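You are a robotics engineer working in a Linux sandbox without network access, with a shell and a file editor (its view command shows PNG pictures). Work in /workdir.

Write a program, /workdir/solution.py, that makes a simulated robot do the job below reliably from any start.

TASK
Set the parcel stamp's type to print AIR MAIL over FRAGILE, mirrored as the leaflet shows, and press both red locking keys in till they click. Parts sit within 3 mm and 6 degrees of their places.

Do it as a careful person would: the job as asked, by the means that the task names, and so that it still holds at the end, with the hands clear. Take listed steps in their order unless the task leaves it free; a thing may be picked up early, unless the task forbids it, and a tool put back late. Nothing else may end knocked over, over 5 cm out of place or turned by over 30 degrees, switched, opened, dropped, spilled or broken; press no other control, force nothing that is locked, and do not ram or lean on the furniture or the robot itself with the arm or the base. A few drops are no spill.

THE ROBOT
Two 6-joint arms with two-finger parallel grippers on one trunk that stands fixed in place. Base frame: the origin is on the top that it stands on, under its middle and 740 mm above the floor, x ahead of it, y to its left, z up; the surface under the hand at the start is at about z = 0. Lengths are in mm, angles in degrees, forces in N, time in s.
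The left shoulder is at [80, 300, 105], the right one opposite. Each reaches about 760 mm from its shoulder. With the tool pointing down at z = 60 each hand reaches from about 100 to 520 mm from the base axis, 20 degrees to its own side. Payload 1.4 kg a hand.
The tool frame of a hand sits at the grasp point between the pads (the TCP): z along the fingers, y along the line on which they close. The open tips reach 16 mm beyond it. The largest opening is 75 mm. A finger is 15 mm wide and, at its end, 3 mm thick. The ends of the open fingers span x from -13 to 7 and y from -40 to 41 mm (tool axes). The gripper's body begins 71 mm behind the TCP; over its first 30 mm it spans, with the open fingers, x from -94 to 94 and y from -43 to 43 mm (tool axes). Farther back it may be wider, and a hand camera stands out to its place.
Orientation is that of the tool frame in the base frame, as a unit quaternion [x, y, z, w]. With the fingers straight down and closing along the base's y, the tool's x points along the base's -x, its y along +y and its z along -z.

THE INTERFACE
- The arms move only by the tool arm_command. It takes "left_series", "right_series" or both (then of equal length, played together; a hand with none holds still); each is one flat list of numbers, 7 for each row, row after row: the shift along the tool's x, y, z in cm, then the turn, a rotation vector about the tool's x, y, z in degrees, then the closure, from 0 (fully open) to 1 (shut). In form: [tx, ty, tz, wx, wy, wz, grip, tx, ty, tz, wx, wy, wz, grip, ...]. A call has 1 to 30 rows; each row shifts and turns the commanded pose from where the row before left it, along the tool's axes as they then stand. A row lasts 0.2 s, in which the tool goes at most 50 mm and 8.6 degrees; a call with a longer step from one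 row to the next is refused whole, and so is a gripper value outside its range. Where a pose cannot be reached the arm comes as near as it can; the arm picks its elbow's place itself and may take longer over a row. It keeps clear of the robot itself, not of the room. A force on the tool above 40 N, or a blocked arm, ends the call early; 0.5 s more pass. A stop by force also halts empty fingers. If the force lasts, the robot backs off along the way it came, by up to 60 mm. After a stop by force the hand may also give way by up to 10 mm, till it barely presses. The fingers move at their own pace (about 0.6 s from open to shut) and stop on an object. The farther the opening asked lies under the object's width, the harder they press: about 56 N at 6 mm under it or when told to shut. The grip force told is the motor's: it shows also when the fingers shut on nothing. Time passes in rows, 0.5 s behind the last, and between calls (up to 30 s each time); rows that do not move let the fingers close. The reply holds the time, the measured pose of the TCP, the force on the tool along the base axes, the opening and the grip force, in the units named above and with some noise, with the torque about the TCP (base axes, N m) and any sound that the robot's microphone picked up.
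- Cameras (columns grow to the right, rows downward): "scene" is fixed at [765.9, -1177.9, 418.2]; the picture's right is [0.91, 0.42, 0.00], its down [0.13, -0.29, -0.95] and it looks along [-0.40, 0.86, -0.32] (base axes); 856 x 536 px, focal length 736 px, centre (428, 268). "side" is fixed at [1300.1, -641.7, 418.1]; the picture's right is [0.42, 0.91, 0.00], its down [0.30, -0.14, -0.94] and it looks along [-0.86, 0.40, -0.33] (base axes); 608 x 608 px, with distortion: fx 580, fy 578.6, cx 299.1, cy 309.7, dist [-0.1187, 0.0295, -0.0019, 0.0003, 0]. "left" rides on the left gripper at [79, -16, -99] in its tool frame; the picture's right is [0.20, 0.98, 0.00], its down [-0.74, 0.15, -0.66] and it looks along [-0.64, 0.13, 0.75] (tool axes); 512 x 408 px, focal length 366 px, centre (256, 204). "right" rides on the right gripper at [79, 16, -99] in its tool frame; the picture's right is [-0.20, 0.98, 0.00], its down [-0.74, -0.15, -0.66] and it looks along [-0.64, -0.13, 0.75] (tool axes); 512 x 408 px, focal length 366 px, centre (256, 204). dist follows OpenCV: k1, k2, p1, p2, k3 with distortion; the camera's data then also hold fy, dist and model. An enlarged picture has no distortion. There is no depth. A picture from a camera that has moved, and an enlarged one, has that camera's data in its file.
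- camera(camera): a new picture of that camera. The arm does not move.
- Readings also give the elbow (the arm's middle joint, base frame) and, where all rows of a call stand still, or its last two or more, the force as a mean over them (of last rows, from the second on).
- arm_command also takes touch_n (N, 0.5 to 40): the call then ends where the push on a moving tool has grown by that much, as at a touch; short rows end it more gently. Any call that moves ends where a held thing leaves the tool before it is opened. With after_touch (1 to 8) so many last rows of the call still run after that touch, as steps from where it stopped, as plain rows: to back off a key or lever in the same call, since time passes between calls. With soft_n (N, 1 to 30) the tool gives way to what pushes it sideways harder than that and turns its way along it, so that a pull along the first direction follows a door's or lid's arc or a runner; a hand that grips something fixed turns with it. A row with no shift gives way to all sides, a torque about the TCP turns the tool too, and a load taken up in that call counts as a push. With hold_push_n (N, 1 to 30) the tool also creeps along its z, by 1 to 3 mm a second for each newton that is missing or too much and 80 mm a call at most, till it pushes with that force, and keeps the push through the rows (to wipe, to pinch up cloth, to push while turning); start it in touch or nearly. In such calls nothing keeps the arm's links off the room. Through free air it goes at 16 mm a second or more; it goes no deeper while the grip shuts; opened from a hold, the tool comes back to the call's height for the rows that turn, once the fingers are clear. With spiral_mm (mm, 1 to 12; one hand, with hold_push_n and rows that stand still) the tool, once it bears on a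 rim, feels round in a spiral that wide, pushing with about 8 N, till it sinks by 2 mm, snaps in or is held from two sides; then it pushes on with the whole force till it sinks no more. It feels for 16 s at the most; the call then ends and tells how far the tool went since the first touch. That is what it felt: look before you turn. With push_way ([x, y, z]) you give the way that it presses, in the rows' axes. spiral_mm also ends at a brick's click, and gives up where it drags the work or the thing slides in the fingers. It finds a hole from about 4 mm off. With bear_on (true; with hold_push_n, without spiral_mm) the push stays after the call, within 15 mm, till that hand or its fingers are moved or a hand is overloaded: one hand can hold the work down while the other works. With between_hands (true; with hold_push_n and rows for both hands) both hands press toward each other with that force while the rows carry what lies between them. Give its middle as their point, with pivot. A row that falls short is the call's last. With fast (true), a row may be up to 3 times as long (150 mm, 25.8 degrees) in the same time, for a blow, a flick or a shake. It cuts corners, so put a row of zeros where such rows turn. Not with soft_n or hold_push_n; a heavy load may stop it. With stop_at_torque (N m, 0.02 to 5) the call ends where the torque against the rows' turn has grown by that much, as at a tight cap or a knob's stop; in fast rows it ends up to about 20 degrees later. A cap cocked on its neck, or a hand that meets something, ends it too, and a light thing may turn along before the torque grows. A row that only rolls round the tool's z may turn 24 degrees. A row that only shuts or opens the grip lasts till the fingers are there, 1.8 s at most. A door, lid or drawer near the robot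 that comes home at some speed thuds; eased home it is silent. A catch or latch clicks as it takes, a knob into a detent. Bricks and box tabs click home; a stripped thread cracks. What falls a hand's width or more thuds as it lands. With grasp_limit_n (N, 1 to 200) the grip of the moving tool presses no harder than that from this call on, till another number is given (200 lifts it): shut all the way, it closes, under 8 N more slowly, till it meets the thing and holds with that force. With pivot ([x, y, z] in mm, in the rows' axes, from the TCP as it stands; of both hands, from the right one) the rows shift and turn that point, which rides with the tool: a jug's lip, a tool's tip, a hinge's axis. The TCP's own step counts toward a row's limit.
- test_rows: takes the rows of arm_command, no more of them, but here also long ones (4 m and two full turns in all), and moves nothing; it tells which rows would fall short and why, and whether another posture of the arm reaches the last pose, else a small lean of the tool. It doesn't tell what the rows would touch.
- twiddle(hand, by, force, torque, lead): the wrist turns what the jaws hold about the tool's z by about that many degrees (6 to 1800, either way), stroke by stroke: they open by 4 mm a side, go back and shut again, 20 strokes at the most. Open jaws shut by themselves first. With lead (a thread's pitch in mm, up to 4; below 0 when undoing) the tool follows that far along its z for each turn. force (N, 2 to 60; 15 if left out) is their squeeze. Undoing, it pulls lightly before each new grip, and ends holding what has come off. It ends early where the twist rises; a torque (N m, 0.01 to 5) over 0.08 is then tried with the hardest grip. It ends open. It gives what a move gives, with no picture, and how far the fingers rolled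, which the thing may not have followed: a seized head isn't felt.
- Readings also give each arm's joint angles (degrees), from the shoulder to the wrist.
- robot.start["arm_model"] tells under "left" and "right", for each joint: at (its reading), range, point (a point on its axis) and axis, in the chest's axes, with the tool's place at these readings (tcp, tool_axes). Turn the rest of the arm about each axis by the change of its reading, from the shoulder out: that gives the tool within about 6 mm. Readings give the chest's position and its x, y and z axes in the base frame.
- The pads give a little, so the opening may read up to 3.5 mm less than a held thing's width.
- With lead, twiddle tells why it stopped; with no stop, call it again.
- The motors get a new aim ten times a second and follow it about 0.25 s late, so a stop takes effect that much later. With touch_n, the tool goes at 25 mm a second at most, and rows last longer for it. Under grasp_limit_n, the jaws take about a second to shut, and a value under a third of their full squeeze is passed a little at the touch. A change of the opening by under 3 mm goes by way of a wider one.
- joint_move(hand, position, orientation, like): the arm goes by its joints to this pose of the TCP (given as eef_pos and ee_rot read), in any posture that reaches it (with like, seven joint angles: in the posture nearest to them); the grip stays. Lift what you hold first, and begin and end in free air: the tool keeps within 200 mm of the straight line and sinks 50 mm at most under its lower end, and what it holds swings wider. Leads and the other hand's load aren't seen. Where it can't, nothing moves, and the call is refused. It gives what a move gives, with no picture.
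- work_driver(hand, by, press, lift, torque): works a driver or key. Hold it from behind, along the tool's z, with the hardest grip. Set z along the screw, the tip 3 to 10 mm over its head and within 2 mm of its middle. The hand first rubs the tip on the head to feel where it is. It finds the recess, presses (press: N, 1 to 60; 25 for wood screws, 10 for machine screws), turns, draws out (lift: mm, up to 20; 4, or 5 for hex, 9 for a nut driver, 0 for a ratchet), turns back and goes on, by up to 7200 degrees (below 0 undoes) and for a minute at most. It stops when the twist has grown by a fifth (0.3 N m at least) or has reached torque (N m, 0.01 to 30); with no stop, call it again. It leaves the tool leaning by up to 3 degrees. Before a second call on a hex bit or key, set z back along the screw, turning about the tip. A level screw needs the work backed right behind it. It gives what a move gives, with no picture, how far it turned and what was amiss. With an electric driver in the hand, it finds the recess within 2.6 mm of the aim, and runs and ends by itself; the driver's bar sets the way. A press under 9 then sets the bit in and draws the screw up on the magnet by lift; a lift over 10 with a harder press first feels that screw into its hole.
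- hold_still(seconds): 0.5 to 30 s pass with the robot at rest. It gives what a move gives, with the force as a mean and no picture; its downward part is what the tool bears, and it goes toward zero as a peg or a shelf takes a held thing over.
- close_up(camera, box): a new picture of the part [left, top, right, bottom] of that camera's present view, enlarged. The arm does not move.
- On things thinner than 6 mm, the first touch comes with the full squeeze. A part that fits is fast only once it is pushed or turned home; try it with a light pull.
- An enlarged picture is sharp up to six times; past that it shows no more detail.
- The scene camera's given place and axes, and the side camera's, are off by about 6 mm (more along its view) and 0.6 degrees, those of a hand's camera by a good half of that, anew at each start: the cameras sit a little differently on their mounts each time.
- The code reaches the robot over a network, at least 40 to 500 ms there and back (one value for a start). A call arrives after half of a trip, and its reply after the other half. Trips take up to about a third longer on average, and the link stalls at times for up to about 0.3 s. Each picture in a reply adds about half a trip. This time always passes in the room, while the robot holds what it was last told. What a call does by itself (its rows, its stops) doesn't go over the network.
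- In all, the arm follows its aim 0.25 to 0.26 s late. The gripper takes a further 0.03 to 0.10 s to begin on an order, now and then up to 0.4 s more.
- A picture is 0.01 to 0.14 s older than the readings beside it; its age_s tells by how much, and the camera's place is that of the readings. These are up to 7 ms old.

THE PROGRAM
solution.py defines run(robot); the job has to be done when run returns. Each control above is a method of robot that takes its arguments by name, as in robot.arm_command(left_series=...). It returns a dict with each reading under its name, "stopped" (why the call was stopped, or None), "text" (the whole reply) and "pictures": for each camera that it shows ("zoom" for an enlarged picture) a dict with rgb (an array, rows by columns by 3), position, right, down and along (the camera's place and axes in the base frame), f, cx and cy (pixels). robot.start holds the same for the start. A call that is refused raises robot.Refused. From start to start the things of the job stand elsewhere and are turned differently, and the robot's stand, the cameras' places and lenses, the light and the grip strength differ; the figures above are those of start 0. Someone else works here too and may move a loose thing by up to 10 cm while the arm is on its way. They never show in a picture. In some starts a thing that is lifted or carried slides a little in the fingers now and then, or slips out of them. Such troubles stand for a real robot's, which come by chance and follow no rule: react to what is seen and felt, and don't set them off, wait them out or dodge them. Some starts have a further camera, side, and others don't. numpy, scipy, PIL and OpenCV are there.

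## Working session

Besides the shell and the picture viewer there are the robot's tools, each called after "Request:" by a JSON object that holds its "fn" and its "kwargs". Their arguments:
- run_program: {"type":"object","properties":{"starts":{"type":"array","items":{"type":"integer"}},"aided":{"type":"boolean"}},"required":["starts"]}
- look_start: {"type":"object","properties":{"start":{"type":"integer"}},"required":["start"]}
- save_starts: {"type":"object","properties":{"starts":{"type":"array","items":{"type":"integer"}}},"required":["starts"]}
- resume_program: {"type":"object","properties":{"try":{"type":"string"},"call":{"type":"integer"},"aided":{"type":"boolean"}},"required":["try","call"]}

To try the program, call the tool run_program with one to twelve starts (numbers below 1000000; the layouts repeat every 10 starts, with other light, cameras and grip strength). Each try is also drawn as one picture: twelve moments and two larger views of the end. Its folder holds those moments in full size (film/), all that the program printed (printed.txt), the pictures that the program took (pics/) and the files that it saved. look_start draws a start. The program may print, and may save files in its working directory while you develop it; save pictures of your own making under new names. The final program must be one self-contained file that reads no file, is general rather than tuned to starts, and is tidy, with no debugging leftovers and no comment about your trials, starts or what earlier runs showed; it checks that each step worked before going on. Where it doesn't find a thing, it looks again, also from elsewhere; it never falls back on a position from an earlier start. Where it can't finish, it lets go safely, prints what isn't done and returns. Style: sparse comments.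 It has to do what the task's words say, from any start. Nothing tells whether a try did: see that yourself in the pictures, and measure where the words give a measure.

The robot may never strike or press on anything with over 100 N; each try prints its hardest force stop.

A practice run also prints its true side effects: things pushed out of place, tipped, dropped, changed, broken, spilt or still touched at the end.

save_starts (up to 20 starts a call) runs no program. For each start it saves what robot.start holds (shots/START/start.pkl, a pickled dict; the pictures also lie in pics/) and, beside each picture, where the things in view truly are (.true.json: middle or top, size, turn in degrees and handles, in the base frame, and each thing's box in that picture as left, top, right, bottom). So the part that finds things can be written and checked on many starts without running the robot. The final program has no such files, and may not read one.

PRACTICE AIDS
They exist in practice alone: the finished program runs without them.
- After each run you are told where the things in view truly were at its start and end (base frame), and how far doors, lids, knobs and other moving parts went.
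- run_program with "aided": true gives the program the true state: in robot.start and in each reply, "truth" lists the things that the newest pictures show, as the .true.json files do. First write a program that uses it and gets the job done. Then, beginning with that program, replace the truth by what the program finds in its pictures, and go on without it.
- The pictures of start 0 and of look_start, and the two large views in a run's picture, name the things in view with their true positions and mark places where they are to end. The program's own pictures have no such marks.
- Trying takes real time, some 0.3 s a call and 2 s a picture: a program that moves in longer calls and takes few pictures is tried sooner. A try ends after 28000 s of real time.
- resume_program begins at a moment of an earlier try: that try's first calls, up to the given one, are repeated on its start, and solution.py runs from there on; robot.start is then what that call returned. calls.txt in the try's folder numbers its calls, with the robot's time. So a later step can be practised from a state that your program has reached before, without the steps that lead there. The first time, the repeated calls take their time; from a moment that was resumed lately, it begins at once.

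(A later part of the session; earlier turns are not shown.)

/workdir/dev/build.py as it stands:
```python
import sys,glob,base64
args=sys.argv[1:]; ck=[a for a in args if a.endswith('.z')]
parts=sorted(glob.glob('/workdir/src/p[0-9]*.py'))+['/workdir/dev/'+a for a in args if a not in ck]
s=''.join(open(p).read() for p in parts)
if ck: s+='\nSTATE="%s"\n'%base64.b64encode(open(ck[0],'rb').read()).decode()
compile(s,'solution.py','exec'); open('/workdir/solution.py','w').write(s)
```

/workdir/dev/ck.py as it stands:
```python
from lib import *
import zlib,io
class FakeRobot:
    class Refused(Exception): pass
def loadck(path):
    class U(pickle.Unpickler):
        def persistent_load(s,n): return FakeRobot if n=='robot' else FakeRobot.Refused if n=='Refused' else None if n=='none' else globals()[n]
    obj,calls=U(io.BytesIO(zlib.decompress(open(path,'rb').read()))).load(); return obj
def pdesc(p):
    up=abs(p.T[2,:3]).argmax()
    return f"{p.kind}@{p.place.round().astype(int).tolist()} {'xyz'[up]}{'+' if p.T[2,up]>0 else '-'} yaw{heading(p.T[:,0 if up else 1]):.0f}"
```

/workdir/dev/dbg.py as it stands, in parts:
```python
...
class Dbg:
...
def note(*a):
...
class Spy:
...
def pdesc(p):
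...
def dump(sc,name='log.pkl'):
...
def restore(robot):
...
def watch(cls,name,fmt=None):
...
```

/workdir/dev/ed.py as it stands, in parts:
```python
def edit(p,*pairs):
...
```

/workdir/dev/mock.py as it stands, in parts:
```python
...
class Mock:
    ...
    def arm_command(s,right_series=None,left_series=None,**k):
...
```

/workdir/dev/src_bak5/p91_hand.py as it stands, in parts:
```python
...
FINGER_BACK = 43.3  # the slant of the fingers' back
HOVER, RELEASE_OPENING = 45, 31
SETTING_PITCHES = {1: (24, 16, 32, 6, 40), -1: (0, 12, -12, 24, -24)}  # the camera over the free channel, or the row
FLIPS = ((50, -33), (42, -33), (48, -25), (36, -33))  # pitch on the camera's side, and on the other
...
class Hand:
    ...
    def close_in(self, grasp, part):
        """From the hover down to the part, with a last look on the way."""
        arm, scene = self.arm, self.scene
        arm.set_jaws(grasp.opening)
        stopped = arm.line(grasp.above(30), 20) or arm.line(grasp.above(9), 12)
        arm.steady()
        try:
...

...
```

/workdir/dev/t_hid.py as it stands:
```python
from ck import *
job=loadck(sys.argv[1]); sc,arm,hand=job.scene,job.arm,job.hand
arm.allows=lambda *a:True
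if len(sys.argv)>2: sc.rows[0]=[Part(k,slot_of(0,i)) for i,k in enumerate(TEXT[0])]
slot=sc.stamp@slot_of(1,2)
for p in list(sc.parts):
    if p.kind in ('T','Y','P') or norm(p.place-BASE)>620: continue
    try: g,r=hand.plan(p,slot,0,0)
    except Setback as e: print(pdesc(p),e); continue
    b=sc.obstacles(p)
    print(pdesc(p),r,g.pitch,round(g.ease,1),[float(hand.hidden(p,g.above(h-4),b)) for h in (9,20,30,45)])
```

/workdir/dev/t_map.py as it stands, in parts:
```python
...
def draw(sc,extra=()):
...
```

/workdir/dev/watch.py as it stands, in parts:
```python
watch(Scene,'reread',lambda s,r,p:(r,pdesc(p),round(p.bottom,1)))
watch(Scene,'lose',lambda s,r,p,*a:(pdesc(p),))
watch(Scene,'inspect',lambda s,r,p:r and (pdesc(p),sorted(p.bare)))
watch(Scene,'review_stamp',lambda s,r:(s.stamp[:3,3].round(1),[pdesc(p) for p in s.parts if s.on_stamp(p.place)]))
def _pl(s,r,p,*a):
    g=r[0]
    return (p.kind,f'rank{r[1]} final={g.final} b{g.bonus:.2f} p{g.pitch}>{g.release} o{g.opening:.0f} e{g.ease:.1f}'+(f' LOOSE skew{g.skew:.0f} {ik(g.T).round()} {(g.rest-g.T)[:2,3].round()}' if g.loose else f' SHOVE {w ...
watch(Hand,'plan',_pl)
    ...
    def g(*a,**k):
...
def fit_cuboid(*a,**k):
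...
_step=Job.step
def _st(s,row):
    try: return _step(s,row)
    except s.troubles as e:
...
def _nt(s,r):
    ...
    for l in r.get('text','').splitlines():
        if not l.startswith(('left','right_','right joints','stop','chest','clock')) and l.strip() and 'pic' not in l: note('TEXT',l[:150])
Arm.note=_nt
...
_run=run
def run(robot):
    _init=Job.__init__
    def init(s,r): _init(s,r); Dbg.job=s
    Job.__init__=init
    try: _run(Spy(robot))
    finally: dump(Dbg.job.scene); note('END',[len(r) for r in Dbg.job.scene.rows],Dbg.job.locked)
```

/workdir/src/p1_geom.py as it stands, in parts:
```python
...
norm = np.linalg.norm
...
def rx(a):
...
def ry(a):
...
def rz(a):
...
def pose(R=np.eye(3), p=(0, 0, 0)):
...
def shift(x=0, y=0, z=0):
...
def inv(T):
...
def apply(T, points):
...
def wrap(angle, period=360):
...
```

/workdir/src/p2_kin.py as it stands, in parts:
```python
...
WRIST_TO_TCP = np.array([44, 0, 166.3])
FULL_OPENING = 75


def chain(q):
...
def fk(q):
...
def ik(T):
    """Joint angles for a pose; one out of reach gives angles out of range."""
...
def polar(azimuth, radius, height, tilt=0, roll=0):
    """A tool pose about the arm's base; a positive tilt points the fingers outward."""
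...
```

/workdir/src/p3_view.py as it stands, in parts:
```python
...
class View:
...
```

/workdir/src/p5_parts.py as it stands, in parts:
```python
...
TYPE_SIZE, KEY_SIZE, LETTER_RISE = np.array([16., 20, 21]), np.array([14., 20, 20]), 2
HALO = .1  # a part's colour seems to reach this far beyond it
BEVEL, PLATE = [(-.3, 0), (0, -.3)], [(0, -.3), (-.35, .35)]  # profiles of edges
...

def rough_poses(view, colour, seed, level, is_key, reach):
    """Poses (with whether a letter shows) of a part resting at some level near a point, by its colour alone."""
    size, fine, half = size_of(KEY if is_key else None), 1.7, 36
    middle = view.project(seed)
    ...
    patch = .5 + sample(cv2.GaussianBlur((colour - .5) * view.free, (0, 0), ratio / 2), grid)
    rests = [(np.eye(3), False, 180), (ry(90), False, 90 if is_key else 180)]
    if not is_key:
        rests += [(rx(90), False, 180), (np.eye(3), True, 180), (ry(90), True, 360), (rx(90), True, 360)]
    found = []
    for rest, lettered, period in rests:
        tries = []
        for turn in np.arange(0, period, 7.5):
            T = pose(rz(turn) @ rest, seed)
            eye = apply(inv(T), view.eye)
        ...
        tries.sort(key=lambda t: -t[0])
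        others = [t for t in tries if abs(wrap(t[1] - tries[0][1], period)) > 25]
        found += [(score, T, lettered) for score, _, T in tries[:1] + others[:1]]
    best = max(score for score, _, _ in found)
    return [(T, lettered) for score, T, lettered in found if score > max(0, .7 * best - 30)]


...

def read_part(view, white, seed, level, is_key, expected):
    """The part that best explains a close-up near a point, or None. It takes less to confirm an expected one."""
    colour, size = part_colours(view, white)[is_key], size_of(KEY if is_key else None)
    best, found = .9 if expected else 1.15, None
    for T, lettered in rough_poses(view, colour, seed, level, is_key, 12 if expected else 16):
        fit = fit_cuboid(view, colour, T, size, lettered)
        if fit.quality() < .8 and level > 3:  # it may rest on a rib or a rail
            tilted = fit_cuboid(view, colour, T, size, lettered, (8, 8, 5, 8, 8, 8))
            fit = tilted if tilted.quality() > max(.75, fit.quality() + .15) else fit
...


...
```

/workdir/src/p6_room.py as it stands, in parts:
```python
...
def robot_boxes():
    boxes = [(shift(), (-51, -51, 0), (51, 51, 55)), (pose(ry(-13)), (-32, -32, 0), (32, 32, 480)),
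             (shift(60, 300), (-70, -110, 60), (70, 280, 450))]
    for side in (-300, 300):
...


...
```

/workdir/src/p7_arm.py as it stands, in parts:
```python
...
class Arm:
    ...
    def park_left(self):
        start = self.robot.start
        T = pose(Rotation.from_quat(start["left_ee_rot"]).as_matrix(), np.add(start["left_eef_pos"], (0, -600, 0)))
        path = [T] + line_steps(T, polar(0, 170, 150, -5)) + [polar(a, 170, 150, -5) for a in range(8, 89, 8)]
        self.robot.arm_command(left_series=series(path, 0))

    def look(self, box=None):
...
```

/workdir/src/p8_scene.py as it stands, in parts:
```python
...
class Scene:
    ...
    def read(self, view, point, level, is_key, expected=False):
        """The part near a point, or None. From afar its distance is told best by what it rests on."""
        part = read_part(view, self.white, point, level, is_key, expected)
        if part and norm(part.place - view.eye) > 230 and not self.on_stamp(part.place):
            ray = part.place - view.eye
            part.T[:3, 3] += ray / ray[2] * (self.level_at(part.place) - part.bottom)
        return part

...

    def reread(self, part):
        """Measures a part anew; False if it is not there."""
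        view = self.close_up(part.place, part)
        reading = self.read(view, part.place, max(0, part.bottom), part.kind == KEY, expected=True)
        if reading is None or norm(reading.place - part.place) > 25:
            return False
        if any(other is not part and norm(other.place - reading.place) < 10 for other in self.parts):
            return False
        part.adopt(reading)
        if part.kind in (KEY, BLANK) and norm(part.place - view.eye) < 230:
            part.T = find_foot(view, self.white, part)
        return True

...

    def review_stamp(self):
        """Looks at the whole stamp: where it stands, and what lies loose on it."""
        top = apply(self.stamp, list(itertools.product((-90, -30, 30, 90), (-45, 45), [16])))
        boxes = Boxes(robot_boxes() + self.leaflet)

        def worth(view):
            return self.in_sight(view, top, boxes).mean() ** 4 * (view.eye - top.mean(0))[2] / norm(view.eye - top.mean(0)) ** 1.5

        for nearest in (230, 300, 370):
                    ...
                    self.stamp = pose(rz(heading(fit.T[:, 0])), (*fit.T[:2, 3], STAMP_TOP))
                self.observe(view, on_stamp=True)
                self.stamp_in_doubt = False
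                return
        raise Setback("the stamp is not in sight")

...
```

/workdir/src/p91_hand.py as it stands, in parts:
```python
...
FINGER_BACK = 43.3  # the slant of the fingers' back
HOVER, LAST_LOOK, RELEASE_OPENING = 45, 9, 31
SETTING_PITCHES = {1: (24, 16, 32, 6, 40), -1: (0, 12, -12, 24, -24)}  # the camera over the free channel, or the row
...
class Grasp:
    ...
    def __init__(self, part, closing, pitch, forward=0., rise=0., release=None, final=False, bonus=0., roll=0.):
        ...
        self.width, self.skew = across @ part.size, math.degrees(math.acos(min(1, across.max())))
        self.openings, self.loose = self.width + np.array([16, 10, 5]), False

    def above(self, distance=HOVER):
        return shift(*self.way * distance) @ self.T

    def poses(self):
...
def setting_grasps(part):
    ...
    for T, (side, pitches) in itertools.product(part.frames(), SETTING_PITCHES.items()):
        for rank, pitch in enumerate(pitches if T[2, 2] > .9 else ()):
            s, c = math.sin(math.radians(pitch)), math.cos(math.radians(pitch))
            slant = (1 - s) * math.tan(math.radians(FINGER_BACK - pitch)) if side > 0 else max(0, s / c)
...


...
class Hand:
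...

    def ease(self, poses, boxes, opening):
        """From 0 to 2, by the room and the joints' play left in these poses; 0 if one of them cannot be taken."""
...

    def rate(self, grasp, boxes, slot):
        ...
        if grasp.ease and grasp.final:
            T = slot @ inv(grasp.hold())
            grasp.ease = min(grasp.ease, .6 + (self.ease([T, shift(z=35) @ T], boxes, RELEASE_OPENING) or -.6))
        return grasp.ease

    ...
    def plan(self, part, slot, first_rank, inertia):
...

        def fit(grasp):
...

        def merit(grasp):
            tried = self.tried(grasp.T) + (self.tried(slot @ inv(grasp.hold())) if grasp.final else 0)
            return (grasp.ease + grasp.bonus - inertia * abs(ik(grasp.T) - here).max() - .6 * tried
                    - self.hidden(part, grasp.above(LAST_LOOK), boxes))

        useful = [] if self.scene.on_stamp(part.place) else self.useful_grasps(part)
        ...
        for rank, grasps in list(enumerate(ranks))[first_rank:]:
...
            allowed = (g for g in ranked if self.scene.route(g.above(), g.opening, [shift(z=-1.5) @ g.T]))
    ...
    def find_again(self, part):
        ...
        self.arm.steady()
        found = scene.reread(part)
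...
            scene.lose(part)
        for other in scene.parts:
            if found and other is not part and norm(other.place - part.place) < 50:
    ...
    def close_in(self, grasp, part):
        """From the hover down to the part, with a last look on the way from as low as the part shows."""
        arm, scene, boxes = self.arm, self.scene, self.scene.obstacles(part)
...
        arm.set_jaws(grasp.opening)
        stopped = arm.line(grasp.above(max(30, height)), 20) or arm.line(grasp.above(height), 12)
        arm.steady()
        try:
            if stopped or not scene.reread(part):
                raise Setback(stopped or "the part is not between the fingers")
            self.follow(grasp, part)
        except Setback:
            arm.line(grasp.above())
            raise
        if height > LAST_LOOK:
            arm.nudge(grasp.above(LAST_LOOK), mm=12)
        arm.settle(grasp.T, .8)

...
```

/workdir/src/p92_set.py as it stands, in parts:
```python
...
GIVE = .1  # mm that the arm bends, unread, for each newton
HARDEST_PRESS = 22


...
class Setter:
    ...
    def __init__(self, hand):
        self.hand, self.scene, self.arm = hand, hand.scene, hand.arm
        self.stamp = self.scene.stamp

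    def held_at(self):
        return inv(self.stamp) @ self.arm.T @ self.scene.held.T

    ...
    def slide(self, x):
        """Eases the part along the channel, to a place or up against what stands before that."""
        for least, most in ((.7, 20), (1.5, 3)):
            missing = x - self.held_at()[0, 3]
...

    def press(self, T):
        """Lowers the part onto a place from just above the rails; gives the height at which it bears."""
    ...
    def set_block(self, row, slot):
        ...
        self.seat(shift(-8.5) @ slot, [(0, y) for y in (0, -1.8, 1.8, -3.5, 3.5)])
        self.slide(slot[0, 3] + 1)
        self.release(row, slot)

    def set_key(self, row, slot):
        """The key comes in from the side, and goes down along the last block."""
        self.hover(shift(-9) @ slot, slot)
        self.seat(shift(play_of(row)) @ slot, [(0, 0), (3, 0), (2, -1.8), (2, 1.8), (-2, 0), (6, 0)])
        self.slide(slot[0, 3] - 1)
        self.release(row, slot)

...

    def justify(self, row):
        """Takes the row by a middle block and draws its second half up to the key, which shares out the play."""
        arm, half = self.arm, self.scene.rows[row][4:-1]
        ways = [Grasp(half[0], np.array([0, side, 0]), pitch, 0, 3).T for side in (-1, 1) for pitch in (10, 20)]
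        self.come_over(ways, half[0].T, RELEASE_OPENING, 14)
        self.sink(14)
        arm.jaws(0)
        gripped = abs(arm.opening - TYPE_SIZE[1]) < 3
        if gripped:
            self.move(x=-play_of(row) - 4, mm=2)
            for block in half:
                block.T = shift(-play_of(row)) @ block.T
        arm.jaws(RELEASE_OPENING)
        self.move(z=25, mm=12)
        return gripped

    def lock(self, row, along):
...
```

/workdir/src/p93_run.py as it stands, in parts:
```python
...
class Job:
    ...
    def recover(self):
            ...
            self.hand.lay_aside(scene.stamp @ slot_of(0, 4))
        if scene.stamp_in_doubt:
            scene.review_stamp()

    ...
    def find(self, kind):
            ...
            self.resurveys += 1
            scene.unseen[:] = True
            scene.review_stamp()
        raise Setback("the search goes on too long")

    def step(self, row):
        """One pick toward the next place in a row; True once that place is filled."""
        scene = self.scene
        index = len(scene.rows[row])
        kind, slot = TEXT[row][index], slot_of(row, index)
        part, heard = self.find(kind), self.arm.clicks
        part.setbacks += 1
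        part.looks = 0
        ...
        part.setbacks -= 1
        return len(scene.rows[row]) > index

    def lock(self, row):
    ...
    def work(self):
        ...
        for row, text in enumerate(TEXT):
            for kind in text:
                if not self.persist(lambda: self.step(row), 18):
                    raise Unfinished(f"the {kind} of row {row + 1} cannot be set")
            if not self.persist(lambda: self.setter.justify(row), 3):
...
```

View /workdir/v/a.png

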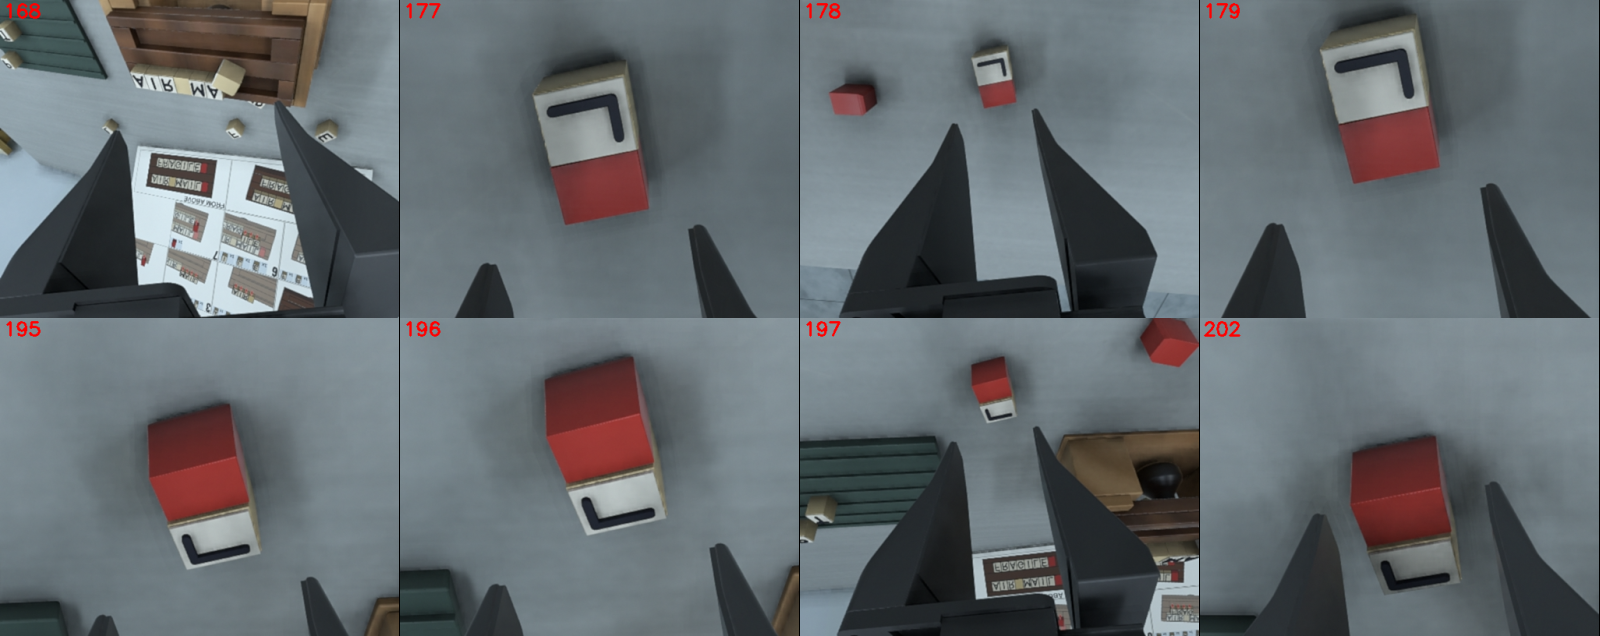

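```bash
cd /workdir/dev; export OMP_NUM_THREADS=1; cat ed.py; python3 - <<'E'
from ed import edit
# left arm
edit('p7',('''        start = self.robot.start
        T = pose(Rotation.from_quat(start["left_ee_rot"]).as_matrix(), np.add(start["left_eef_pos"], (0, -600, 0)))
        path = [T] + line_steps(T, polar(0, 170, 150, -5)) + [polar(a, 170, 150, -5) for a in range(8, 89, 8)]
        self.robot.arm_command(left_series=series(path, 0))
''','''        """Folds the left arm up over its base, before it turns: a wall may stand close by."""
        start = self.robot.start
        q = ik(pose(Rotation.from_quat(start["left_ee_rot"]).as_matrix(), np.add(start["left_eef_pos"], (0, -600, 0))))
        folded = np.r_[q[0], PARKED[1:]]
        steps = [q] + joint_steps(q, folded) + joint_steps(folded, PARKED)
        self.robot.arm_command(left_series=series([fk(step) for step in steps], 0))
'''))
edit('p2',("FULL_OPENING = 75\n","FULL_OPENING = 75\nPARKED = np.array([0., -25, 65, 84, 90, 0])\n"))
edit('p6',("             (shift(60, 300), (-70, -110, 60), (70, 280, 450))]","             (shift(60, 300), (-150, -55, 60), (70, 55, 640)), (shift(60, 300), (0, -75, 320), (260, 75, 640))]"))
# reading
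edit('p8',('''    def reread(self, part):
        """Measures a part anew; False if it is not there."""
        view = self.close_up(part.place, part)
        reading = self.read(view, part.place, max(0, part.bottom), part.kind == KEY, expected=True)
        if reading is None or norm(reading.place - part.place) > 25:
            return False
''','''    def reread(self, part, lenient=False):
        """Measures a part anew; False if it is not there. If lenient, its colour in its place is proof enough."""
        view = self.close_up(part.place, part)
        reading = self.read(view, part.place, max(0, part.bottom), part.kind == KEY, expected=True)
        if reading is None or norm(reading.place - part.place) > 25:
            whole = view.outline(part.corners())
            colour = part_colours(view, self.white)[part.kind == KEY][whole & view.free > 0]
            return lenient and (len(colour) < whole.sum() / 4 or colour.mean() > .25)
'''),
('''        if part.kind in (KEY, BLANK) and norm(part.place - view.eye) < 230:
''','''        ray = part.place - view.eye
        if part.kind in (KEY, BLANK) and norm(ray) < min(230, 2 * abs(ray @ part.T[:3, 0])):  # only its wide side tells
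'''))
edit('p91',
("HOVER, LAST_LOOK, RELEASE_OPENING = 45, 9, 31","HOVER, RELEASE_OPENING = 45, 31\nLOOK_HEIGHTS = (9, 20, 30, HOVER, 75, 110)"),
('''        self.openings, self.loose = self.width + np.array([16, 10, 5]), False

    def above(self, distance=HOVER):
        return shift(*self.way * distance) @ self.T
''','''        self.openings, self.loose, self.look = self.width + np.array([16, 10, 5]), False, LOOK_HEIGHTS[0]

    def above(self, distance=None):
        return shift(*self.way * (distance or max(HOVER, self.look))) @ self.T
'''),
('''        def fit(grasp):
            return self.rate(grasp, boxes, slot) and self.hidden(part, grasp.above(), boxes) < .7 and self.tried(grasp.T) < 1.9

        def merit(grasp):
            tried = self.tried(grasp.T) + (self.tried(slot @ inv(grasp.hold())) if grasp.final else 0)
            return (grasp.ease + grasp.bonus - inertia * abs(ik(grasp.T) - here).max() - .6 * tried
                    - self.hidden(part, grasp.above(LAST_LOOK), boxes))
''','''        def merit(grasp):
            tried = self.tried(grasp.T) + (self.tried(slot @ inv(grasp.hold())) if grasp.final else 0)
            turn = abs(ik(grasp.T) - here).max()
            return grasp.ease + grasp.bonus - inertia * turn - .6 * tried - 2 * self.choose_look(grasp, boxes)
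'''),
("ranked = sorted(filter(fit, grasps), key=merit, reverse=True)[:40]","""possible = (g for g in grasps if self.rate(g, boxes, slot) and self.tried(g.T) < 1.9)
            ranked = sorted(possible, key=merit, reverse=True)[:40]"""),
('''    def ease(self, poses''','''    def choose_look(self, grasp, boxes):
        """Sets the height for the last look on a grasp's way down, and tells how poor that look will be."""
        poorest = math.inf
        for height in LOOK_HEIGHTS:
            if height / 400 < poorest and (height <= HOVER or self.ease([grasp.above(height)], boxes, grasp.opening)):
                poor = self.hidden(grasp.part, grasp.above(height - 4), boxes) + height / 400
                poorest, grasp.look = min((poorest, grasp.look), (poor, height))
        return poorest

    def ease(self, poses'''),
('''        found = scene.reread(part)
        if not found and self.hidden(part, self.arm.T, scene.obstacles(part)) < .3:
            scene.lose(part)
''','''        found = scene.reread(part, lenient=self.hidden(part, self.arm.T, scene.obstacles(part)) > .2)
        if not found:
            scene.lose(part)
'''),
('''        """From the hover down to the part, with a last look on the way from as low as the part shows."""
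        arm, scene, boxes = self.arm, self.scene, self.scene.obstacles(part)
        height = min((LAST_LOOK, 20, 30, HOVER), key=lambda height: self.hidden(part, grasp.above(height - 4), boxes))
        arm.set_jaws(grasp.opening)
        stopped = arm.line(grasp.above(max(30, height)), 20) or arm.line(grasp.above(height), 12)
''','''        """From the hover down to the part, with a last look on the way."""
        arm, scene = self.arm, self.scene
        arm.set_jaws(grasp.opening)
        stopped = arm.line(grasp.above(max(30, grasp.look)), 20) or arm.line(grasp.above(grasp.look), 12)
'''),
("not scene.reread(part):\n                raise Setback(stopped","not scene.reread(part, lenient=True):\n                raise Setback(stopped"),
('''        if height > LAST_LOOK:
            arm.nudge(grasp.above(LAST_LOOK), mm=12)
''','''        if grasp.look > LOOK_HEIGHTS[0]:
            arm.nudge(grasp.above(LOOK_HEIGHTS[0]), mm=12)
'''),
('''            arm.line(grasp.above())
            raise Setback("the fingers missed the part")''','''            arm.line(grasp.above())
            scene.lose(part)
            raise Setback("the fingers missed the part")'''),
('''            T = slot @ inv(grasp.hold())
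            grasp.ease = min(grasp.ease, .6 + (self.ease([T, shift(z=35) @ T], boxes, RELEASE_OPENING) or -.6))
''','''            T, pushed = slot @ inv(grasp.hold()), slot @ shift(8) @ inv(grasp.hold())
            ease = self.ease([T, shift(z=35) @ T], boxes, RELEASE_OPENING) if self.arm.slack(pushed) > 1 else 0
            grasp.ease = min(grasp.ease, ease and .6 + ease)
'''),
("        for rank, pitch in enumerate(pitches if T[2, 2] > .9 else ()):\n","""        pitches = [pitch for pitch in pitches if pitch > 0 or part.kind in STROKES]  # else the foot does not show
        for rank, pitch in enumerate(pitches if T[2, 2] > .9 else ()):
"""),
)
edit('p92',
('''        self.stamp = self.scene.stamp

    def held_at''','''        self.stamp = self.scene.stamp
        self.tight = [False] * len(TEXT)

    def held_at'''),
('''        """Eases the part along the channel, to a place or up against what stands before that."""
''','''        """Eases the part along over the channel, to a place or up against what stands before that."""
'''),
('''    def press(self, T):''','''    def push(self, distance):
        """Pushes along the channel by so much, or till the hand stalls; then takes the strain off."""
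        arm, sign = self.arm, np.sign(distance)
        way, start = sign * self.stamp[:3, 0], arm.T

        def lead():
            return way @ (arm.goal - arm.T)[:3, 3]

        for most in (20, 5, 5, 5, 5):
            missing = abs(distance) - way @ (arm.T - start)[:3, 3]
            if missing < .7 or lead() > MOST_LEAD or -way @ arm.force > HARDEST_PUSH:
                break
            if self.move(x=sign * min(missing + 1, most)):
                break
        if lead() > 5:
            self.move(x=sign * (4 - lead()))

    def press(self, T):'''),
("HARDEST_PRESS = 22\n","HARDEST_PRESS, HARDEST_PUSH = 22, 13\nMOST_LEAD = 13  # how far the aim may run ahead of the soft arm\n"),
("        self.slide(slot[0, 3] + 1)\n","        self.push(max(1, slot[0, 3] + 2.5 - self.held_at()[0, 3]))\n"),
("        self.slide(slot[0, 3] - 1)\n","        self.push(min(-1, slot[0, 3] - 2 - self.held_at()[0, 3]))\n"),
("[(0, 0), (3, 0), (2, -1.8), (2, 1.8), (-2, 0), (6, 0)]","[(0, 0), (2, 1.8), (2, -1.8), (3.5, 0), (-2, 0)]"),
('''        """The key comes in from the side, and goes down along the last block."""
''','''        """The key comes in from the side, and goes down along the last block."""
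        self.tight[row] = False
'''),
('''    def justify(self, row):
        """Takes the row by a middle block and draws its second half up to the key, which shares out the play."""
        arm, half = self.arm, self.scene.rows[row][4:-1]
        ways = [Grasp(half[0], np.array([0, side, 0]), pitch, 0, 3).T for side in (-1, 1) for pitch in (10, 20)]
        self.come_over(ways, half[0].T, RELEASE_OPENING, 14)
        self.sink(14)
        arm.jaws(0)
        gripped = abs(arm.opening - TYPE_SIZE[1]) < 3
        if gripped:
            self.move(x=-play_of(row) - 4, mm=2)
            for block in half:
                block.T = shift(-play_of(row)) @ block.T
        arm.jaws(RELEASE_OPENING)
        self.move(z=25, mm=12)
        return gripped
''','''    def draw(self, block, distance, offset=0):
        """Takes a set block by its sides and pushes it along the channel; False if the fingers do not find it."""
        arm, ways = self.arm, itertools.product((-1, 1), (10, 20))
        ways = [shift(offset) @ Grasp(block, np.array([0, side, 0]), pitch, 0, 3).T for side, pitch in ways]
        self.come_over(ways, block.T, RELEASE_OPENING, 14)
        self.sink(14)
        arm.jaws(0)
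        gripped = abs(arm.opening - TYPE_SIZE[1]) < 3
        if gripped:
            self.push(distance)
        arm.jaws(RELEASE_OPENING)
        self.move(z=25, mm=12)
        return gripped

    def tighten(self, row):
        """Closes up a row, to make room for its key."""
        self.scene.stamp_in_doubt = True
        self.tight[row] = self.draw(self.scene.rows[row][-1], 14, -5)
        if not self.tight[row]:
            raise Setback("the last block is not in its place")
        self.scene.stamp_in_doubt = False

    def justify(self, row):
        """Takes the row by a middle block and draws its second half up to the key, which shares out the play."""
        half = self.scene.rows[row][4:-1]
        if not self.draw(half[0], -play_of(row) - 1):
            return False
        for block in half:
            block.T = shift(-play_of(row)) @ block.T
        return True

    def review(self):
        """Finds the stamp again, how far its open row still stands, and what lies loose on it."""
        scene = self.scene
        row, standing = next((row for row in scene.rows if row and row[-1].kind != KEY), []), set()
        for looks in (1, 2, 3):
            view, self.stamp = scene.view_stamp()
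            for part in row:
                if part not in standing and self.stands(self.arm.zoom(apply(self.stamp, part.place), 65), part):
                    standing.add(part)
            if len(standing) == len(row):
                break
        row[:] = itertools.takewhile(standing.__contains__, row)
        scene.observe(view, on_stamp=True)
        scene.stamp_in_doubt = False
'''))
edit('p8',('''    def review_stamp(self):
        """Looks at the whole stamp: where it stands, and what lies loose on it."""''','''    def view_stamp(self):
        """A picture of the whole stamp from a new side, and the stamp's pose in it."""'''),
('''        boxes = Boxes(robot_boxes() + self.leaflet)

        def worth(view):
            return self.in_sight(view, top, boxes).mean() ** 4 * (view.eye - top.mean(0))[2] / norm(view.eye - top.mean(0)) ** 1.5
''','''        boxes, last = Boxes(robot_boxes() + self.leaflet), self.arm.imagine(self.arm.T).eye

        def worth(view):
            way = view.eye - top.mean(0)
            return self.in_sight(view, top, boxes).mean() ** 4 * way[2] ** 2 / norm(way) ** 2.5 * min(90, norm(view.eye - last))
'''),
('''                self.observe(view, on_stamp=True)
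                self.stamp_in_doubt = False
                return
''','''                return view, fit.T
'''))
edit('p93',("        if scene.stamp_in_doubt:\n            scene.review_stamp()","        if scene.stamp_in_doubt:\n            self.setter.review()"),
("            scene.unseen[:] = True\n            scene.review_stamp()","            scene.unseen[:] = True\n            self.setter.review()"),
('''    def step(self, row):
        """One pick toward the next place in a row; True once that place is filled."""
        scene = self.scene
        index = len(scene.rows[row])
        kind, slot = TEXT[row][index], slot_of(row, index)
        part, heard = self.find(kind), self.arm.clicks
''','''    def step(self, row, count):
        """One pick toward the next place in a row; True once the row holds so many parts."""
        scene = self.scene
        index = len(scene.rows[row])
        kind, slot = TEXT[row][index], slot_of(row, index)
        part, heard = self.find(kind), self.arm.clicks
        if len(scene.rows[row]) < index:
            return False
        if kind == KEY and not self.setter.tight[row] and not scene.on_stamp(part.place):
            self.setter.tighten(row)
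'''),
("        return len(scene.rows[row]) > index\n","        return len(scene.rows[row]) == count\n"),
('''            for kind in text:
                if not self.persist(lambda: self.step(row), 18):
''','''            for count, kind in enumerate(text, 1):
                if not self.persist(lambda: self.step(row, count), 30):
'''))
s=open('watch.py').read()
s=s.replace("watch(Scene,'reread',lambda s,r,p:","watch(Scene,'reread',lambda s,r,p,**k:")
s=s.replace("watch(Scene,'review_stamp',lambda s,r:(s.stamp[:3,3].round(1),[pdesc(p) for p in s.parts if s.on_stamp(p.place)]))","watch(Setter,'review',lambda s,r:(s.scene.stamp[:3,3].round(1),[len(r) for r in s.scene.rows],[pdesc(p) for p in s.scene.parts if s.scene.on_stamp(p.place)]))\nwatch(Setter,'tighten')\n_push=Setter.push\ndef _pu(s,d):\n    T=s.arm.T; c=Dbg.calls; _push(s,d); note('push',d,'went',(s.arm.T-T)[:3,3]@s.stamp[:3,:3],'calls',Dbg.calls-c,'F',(s.arm.force@s.stamp[:3,:3]).round())\nSetter.push=_pu")
s=s.replace("def _st(s,row):\n    try: return _step(s,row)","def _st(s,*a):\n    try: return _step(s,*a)")
s=s.replace("o{g.opening:.0f} e{g.ease:.1f}'","o{g.opening:.0f} e{g.ease:.1f} look{g.look}'")
s=s.replace("and 'pic' not in l: note('TEXT',l[:150])","and 'pic' not in l and (l!=getattr(Dbg,'last',0) or 'heard' in l): note('TEXT',l[:150]); Dbg.last=l")
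open('watch.py','w').write(s)
E
grep -n "review_stamp\|LAST_LOOK" ../src/*.py; python3 build.py dbg.py watch.py; python3 t_hid.py ../runs/038_start43/ck_0153.z 1 2>&1 | tail -20
```

```text
def edit(p,*pairs):
    import glob
    p=glob.glob('/workdir/src/'+p+'*.py')[0] if '/' not in p and '.' not in p else p
    s=open(p).read()
    for a,b in pairs:
        assert s.count(a)==1,(a,s.count(a)); s=s.replace(a,b)
    open(p,'w').write(s)
M@[345, -478, 11] z+ yaw29 0 24 2.0 [0.0, 0.0, 0.0, 0.0]
L@[481, -296, 11] z+ yaw82 0 24 2.0 [0.0, 0.0, 0.0, 0.0]
R@[333, -632, 11] z+ yaw-105 0 24 2.0 [0.0, 0.0, 0.0, 0.0]
key@[425, -440, 10] z+ yaw9 0 24 2.0 [0.0, 0.0, 0.0, 0.0]
key@[390, -580, 10] z+ yaw110 0 24 2.0 [0.0, 0.0, 0.0, 0.0]
A@[282, -174, 11] z+ yaw-61 0 24 2.0 [0.0, 0.0, 0.0, 0.0]
A@[350, -181, 11] z+ yaw-129 1 10 2.0 [0.0, 0.0, 0.0, 0.0]
E@[321, -107, 11] z+ yaw75 0 16 2.0 [0.0, 0.0, 0.0, 0.0]
G@[255, -36, 11] z+ yaw-143 1 -5 2.0 [0.0, 0.0, 0.0, 0.0]
I@[221, 18, 11] z+ yaw109 0 24 2.0 [0.0, 0.0, 0.0, 0.0]
None@[292, 7, 11] z+ yaw157 1 10 2.0 [0.0, 0.0, 0.0, 0.0]
None@[206, -400, 11] z+ yaw104 1 -20 2.0 [0.0, 0.0, 0.0, 0.0]
I@[156, -457, 11] z+ yaw31 0 24 2.0 [0.0, 0.0, 0.0, 0.0]
A@[226, -189, 11] z+ yaw-130 1 10 2.0 [0.0, 0.0, 0.0, 0.0]
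L@[379, -247, 11] z+ yaw130 0 6 1.1 [0.0, 0.0, 0.0, 0.0]
I@[127, 64, 11] z+ yaw54 0 16 2.0 [0.0, 0.0, 0.0, 0.0]
```

```bash
cd /workdir/dev; export OMP_NUM_THREADS=1; python3 - <<'E'
from ed import edit
edit('p5',
('''def rough_poses(view, colour, seed, level, is_key, reach):
    """Poses (with whether a letter shows) of a part resting at some level near a point, by its colour alone."""
''','''def resting_turns(is_key, leaning):
    """The ways in which a part may lie: its turn, whether a letter shows, and the headings to try."""
    if leaning:
        rests = [(turn(a), False) for turn in (rx, ry, lambda a: ry(90) @ rz(a)) for a in (20, 45, 70)]
        if not is_key:
            rests += [(turn(a), True) for turn in (rx, ry) for a in (20, 45, 70, 110)]
            rests += [(ry(90) @ rz(a), True) for a in (20, 45, 70, 110, 135, 160)]
        return [(rest, lettered, np.arange(0, 360, 15)) for rest, lettered in rests]
    rests = [(np.eye(3), False, 180), (ry(90), False, 90 if is_key else 180)]
    if not is_key:
        rests += [(rx(90), False, 180), (np.eye(3), True, 180), (ry(90), True, 360), (rx(90), True, 360)]
    return [(rest, lettered, np.arange(0, period, 7.5)) for rest, lettered, period in rests]


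def rough_poses(view, colour, seed, level, is_key, reach, leaning=False):
    """Poses (with whether a letter shows) of a part resting at some level near a point, by its colour alone."""
'''),
('''    rests = [(np.eye(3), False, 180), (ry(90), False, 90 if is_key else 180)]
    if not is_key:
        rests += [(rx(90), False, 180), (np.eye(3), True, 180), (ry(90), True, 360), (rx(90), True, 360)]
    found = []
    for rest, lettered, period in rests:
        tries = []
        for turn in np.arange(0, period, 7.5):
''','''    found = []
    for rest, lettered, turns in resting_turns(is_key, leaning):
        tries = []
        for turn in turns:
'''),
("abs(wrap(t[1] - tries[0][1], period)) > 25]","abs(wrap(t[1] - tries[0][1], turns[1] * len(turns))) > 25]"),
('''    best = max(score for score, _, _ in found)
    return [(T, lettered) for score, T, lettered in found if score > max(0, .7 * best - 30)]
''','''    found.sort(key=lambda f: -f[0])
    return [(T, lettered) for score, T, lettered in found[:14] if score > max(0, .7 * found[0][0] - 30)]
'''),
('''def read_part(view, white, seed, level, is_key, expected):''','''def read_part(view, white, seed, level, is_key, expected, leaning=False):'''),
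('''    best, found = .9 if expected else 1.15, None
    for T, lettered in rough_poses(view, colour, seed, level, is_key, 12 if expected else 16):
        fit = fit_cuboid(view, colour, T, size, lettered)
        if fit.quality() < .8 and level > 3:  # it may rest on a rib or a rail
''','''    best, found = (1.15, .9)[expected] + .2 * leaning, None
    for T, lettered in rough_poses(view, colour, seed, level, is_key, 12 if expected else 16, leaning):
        fit = fit_cuboid(view, colour, T, size, lettered)
        if leaning:
            fit = fit_cuboid(view, colour, fit_cuboid(view, colour, T, size, lettered, ANY_TILT).T, size, lettered, ANY_TILT)
        elif fit.quality() < .8 and level > 3:  # it may rest on a rib or a rail
'''),
("tilted = fit_cuboid(view, colour, T, size, lettered, (8, 8, 5, 8, 8, 8))","tilted = fit_cuboid(view, colour, T, size, lettered, ANY_TILT)"),
("HALO = .1 ","ANY_TILT = (8, 8, 5, 8, 8, 8)\nHALO = .1 "))
edit('p8',('''        part = read_part(view, self.white, point, level, is_key, expected)
''','''        part = (read_part(view, self.white, point, level, is_key, expected)
                or read_part(view, self.white, point, level, is_key, expected, leaning=True))
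'''))
open('e24.py','w').write('''

def run(robot):
    job=restore(Spy(robot)); sc,arm=job.scene,job.arm; Dbg.S0=sc.stamp; Dbg.job=job
    arm.note(robot.start); arm.aim=arm.told; arm.closure=0.
    job.setter.tight=[False,False]
    sc.rows[0]=[Part(k,slot_of(0,i)) for i,k in enumerate(TEXT[0][:8])]
    for xy in [(382,-105),(287,-282),(398,-468),(438,-431),(572,-294),(204,-344),(317,-125),(589,-232),(537,-241),(512,-364)]:
        p=min(sc.parts,key=lambda p:norm(p.place[:2]-xy)); sc.parts.remove(p)
    sc.parts+=[Part(KEY,pose(rz(61),(429,-443,10))),Part(KEY,pose(rz(46),(357,-392,10)))]
    sc.unseen|=norm(sc.spots[:,:2]-(429,-443),axis=1)<60
    try:
        arm.jaws(75)
        job.setter.review()
        for count in (7,8,9):
            if not job.persist(lambda:job.step(0,count),12): break
        else:
            job.persist(lambda: job.setter.justify(0), 3); job.persist(lambda: job.lock(0), 3)
    finally: dump(sc)
''')
E
python3 build.py dbg.py watch.py e24.py ../runs/038_start41/ck_0156.z; sed -n 625,631p ../runs/038_start41/calls.txt
```

```text
625 959.9 s arm_command
626 961.4 s arm_command
627 963.1 s arm_command
628 964.0 s test_rows
629 966.9 s arm_command
630 967.2 s camera
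631 968.1 s test_rows
```

```bash
cd /workdir; wc -l solution.py src/*.py; cat dev/e24.py; cat dev/build.py; ls runs | tail -5
```

```text
  2380 solution.py
    72 src/p1_geom.py
    62 src/p2_kin.py
   173 src/p3_view.py
   193 src/p4_stamp.py
   297 src/p5_parts.py
    85 src/p6_room.py
   136 src/p7_arm.py
   388 src/p8_scene.py
   415 src/p91_hand.py
   264 src/p92_set.py
   155 src/p93_run.py
  4620 total


def run(robot):
    job=restore(Spy(robot)); sc,arm=job.scene,job.arm; Dbg.S0=sc.stamp; Dbg.job=job
    arm.note(robot.start); arm.aim=arm.told; arm.closure=0.
    job.setter.tight=[False,False]
    sc.rows[0]=[Part(k,slot_of(0,i)) for i,k in enumerate(TEXT[0][:8])]
    for xy in [(382,-105),(287,-282),(398,-468),(438,-431),(572,-294),(204,-344),(317,-125),(589,-232),(537,-241),(512,-364)]:
        p=min(sc.parts,key=lambda p:norm(p.place[:2]-xy)); sc.parts.remove(p)
    sc.parts+=[Part(KEY,pose(rz(61),(429,-443,10))),Part(KEY,pose(rz(46),(357,-392,10)))]
    sc.unseen|=norm(sc.spots[:,:2]-(429,-443),axis=1)<60
    try:
        arm.jaws(75)
        job.setter.review()
        for count in (7,8,9):
            if not job.persist(lambda:job.step(0,count),12): break
        else:
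            job.persist(lambda: job.setter.justify(0), 3); job.persist(lambda: job.lock(0), 3)
    finally: dump(sc)
import sys,glob,base64
args=sys.argv[1:]; ck=[a for a in args if a.endswith('.z')]
parts=sorted(glob.glob('/workdir/src/p[0-9]*.py'))+['/workdir/dev/'+a for a in args if a not in ck]
s=''.join(open(p).read() for p in parts)
if ck: s+='\nSTATE="%s"\n'%base64.b64encode(open(ck[0],'rb').read()).decode()
compile(s,'solution.py','exec'); open('/workdir/solution.py','w').write(s)
035_start34
036_start44
037_start44
038_start41
038_start43
```

Request:
{"fn": "resume_program", "kwargs": {"try": "038_start41", "call": 630}}

```text
start 41: the program ran to its end; ended at 1397 s after 336 calls; force stops 0; side effects: none; picture: runs/039_start41/film.png
truly, at the start (base frame, mm): letter a type block middle [233.0, 146.0, 12.0], turned -30.0 degrees; letter a type block middle [373.0, -110.0, 12.0], turned 35.0 degrees; letter a type block middle [190.0, -348.0, 12.0], turned 138.0 degrees; letter i type block middle [307.0, -130.0, 12.0], turned 113.0 degrees; letter i type block middle [66.0, -88.0, 12.0], turned -75.0 degrees; letter i type block middle [275.0, -288.0, 12.0], turned -112.0 degrees; letter r type block middle [384.0, -473.0, 12.0], turned -6.0 degrees; letter r type block middle [470.0, -241.0, 12.0], turned -114.0 degrees; blank type block middle [423.0, -437.0, 11.0], turned -64.0 degrees; letter m type block middle [557.0, -299.0, 12.0], turned 178.0 degrees; letter l type block middle [719.0, -268.0, 12.0], turned -13.0 degrees; letter l type block middle [574.0, -237.0, 12.0], turned 107.0 degrees; letter f type block middle [497.0, -131.0, 12.0], turned -9.0 degrees; letter g type block middle [423.0, -157.0, 12.0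], turned -164.0 degrees; letter e type block middle [393.0, -64.0, 12.0], turned -85.0 degrees; locking key middle [497.0, -370.0, 10.0], turned -104.0 degrees
truly, at the end (base frame, mm): letter a type block middle [233.0, 146.0, 12.0], turned -30.0 degrees; letter a type block middle [444.0, -282.0, 80.0], turned -45.0 degrees; letter a type block middle [387.0, -224.0, 80.0], turned -45.0 degrees; letter i type block middle [375.0, -212.0, 80.0], turned 135.0 degrees; letter i type block middle [66.0, -88.0, 12.0], turned -75.0 degrees; letter i type block middle [433.0, -271.0, 80.0], turned 135.0 degrees; letter r type block middle [422.0, -259.0, 80.0], turned -45.0 degrees; letter r type block middle [470.0, -241.0, 12.0], turned -114.0 degrees; blank type block middle [409.0, -246.0, 79.0], turned -45.0 degrees; letter m type block middle [398.0, -235.0, 80.0], turned -45.0 degrees; letter l type block middle [364.0, -201.0, 80.0], turned -45.0 degrees; letter l type block middle [423.0, -432.0, 12.0], turned 57.0 degrees; letter f type block middle [497.0, -131.0, 12.0], turned -9.0 degrees; letter g type block middle [423.0, -157.0, 12.0], turned -164.0 degrees; letter e type block middle [393.0, -64.0, 12.0], turned -85.0 degrees; locking key middle [415.0, -446.0, 10.0], turned -122.0 degrees
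ue key@[350, -391, 8] x- yaw128 1.0
[61 c384 16s] !! SETBACK the part does not lie as it seemed
[61 c385 16s] recover None
[61 c385 16s] find key key@[431, -442, 10] z+ yaw58
[61 c386 16s] plan key rank0 final=True b-0.06 p6>6 o36 e1.7 look9
[62 c389 16s] reread True key@[429, -444, 6] z+ yaw59 -3.9
[63 c390 17s] reread False None@[443, -432, 11] z+ yaw57 0.0
[64 c392 17s] plan key rank0 final=True b-0.13 p40>40 o36 e2.0 look9
[65 c395 18s] reread True key@[431, -441, 8] x- yaw147 -3.9
[66 c396 18s] reread False None@[443, -432, 11] z+ yaw57 0.0
[67 c398 19s] plan key rank1 final=False b0.00 p46>31 o36 e2.0 look9
[68 c401 19s] reread True key@[433, -439, 7] x- yaw143 0.2
[68 c402 19s] !! SETBACK the part does not lie as it seemed
[68 c403 19s] recover None
[68 c403 19s] find key key@[350, -391, 8] x- yaw128
[68 c404 20s] plan key rank1 final=False b0.00 p25>25 o36 e2.0 look9
[69 c407 20s] reread True key@[351, -390, 11] y- yaw46 1.4
[70 c409 20s] plan key rank0 final=False b0.91 p48>-25 o30 e2.0 look9
[71 c412 20s] reread True key@[357, -391, 9] y- yaw46 -1.0
[72 c414 20s] plan key rank0 final=False b0.91 p48>-25 o30 e2.0 look9
[73 c417 20s] reread True key@[358, -397, 8] y- yaw34 -2.1
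[74 c422 21s] check_hold 1.38 13.3 [ 0.7 -0.5 14.4] [  0. -88.   1.]
[75 c425 21s] check_hold 1.64 13.3 [ 3.3  0.1 10.8] [  0. -17.  73.]
[75 c428 21s] put_down key@[358, -390, 10] z+ yaw-14
[75 c428 21s] find key key@[358, -390, 10] z+ yaw-14
[75 c429 21s] plan key rank0 final=True b0.08 p16>16 o36 e2.0 look9
[76 c432 21s] reread True key@[360, -395, 7] z+ yaw-14 -3.1
[77 c434 21s] plan key rank0 final=True b0.08 p16>16 o36 e2.0 look9
[78 c437 21s] reread True key@[360, -397, 7] z+ yaw-14 -3.5
[79 c442 21s] check_hold 1.8 19.2 [-2.3 -0.2 17.8] [ 0.  0. 89.]
[80 c446 22s] check_hold 1.34 19.2 [-2.  -0.2 17.7] [-1.  0. 88.]
[81 c447 22s] measure True 0.85 [ 0.9 -0.4  0.3] -45.02 side+1
[81 c453 22s] slide -62.4 [-63.4  19.1  15.3] F [-2. -4. -2.]
[81 c457 22s] press [-62.4  20. ] h 3.2 [-63.5  18.8] F 7.6
[81 c461 22s] push -3.96 went [-2.3   0.33 -0.08] calls 3 F [1. 2. 1.]
[82 c464 23s] measure True 0.79 [ 0.1 -0.3 -0.3] -44.91 side+1
[82 c464 23s] stands key True [ 1.2 -0.1  0.4] q 0.49
[83 c468 23s] measure True 0.86 [ 0.8 -0.2  0.3] -44.88 side+1
[83 c478 23s] push -4.2 went [-3.57  0.32 -0.1 ] calls 4 F [-1. -2. -0.]
[83 c480 23s] justify True
[84 c484 24s] measure True 0.78 [-0.7  0.4  0.1] -44.91 side+1
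[84 c491 24s] TEXT heard: snap
[84 c492 24s] lock True (0, -0.5)
```

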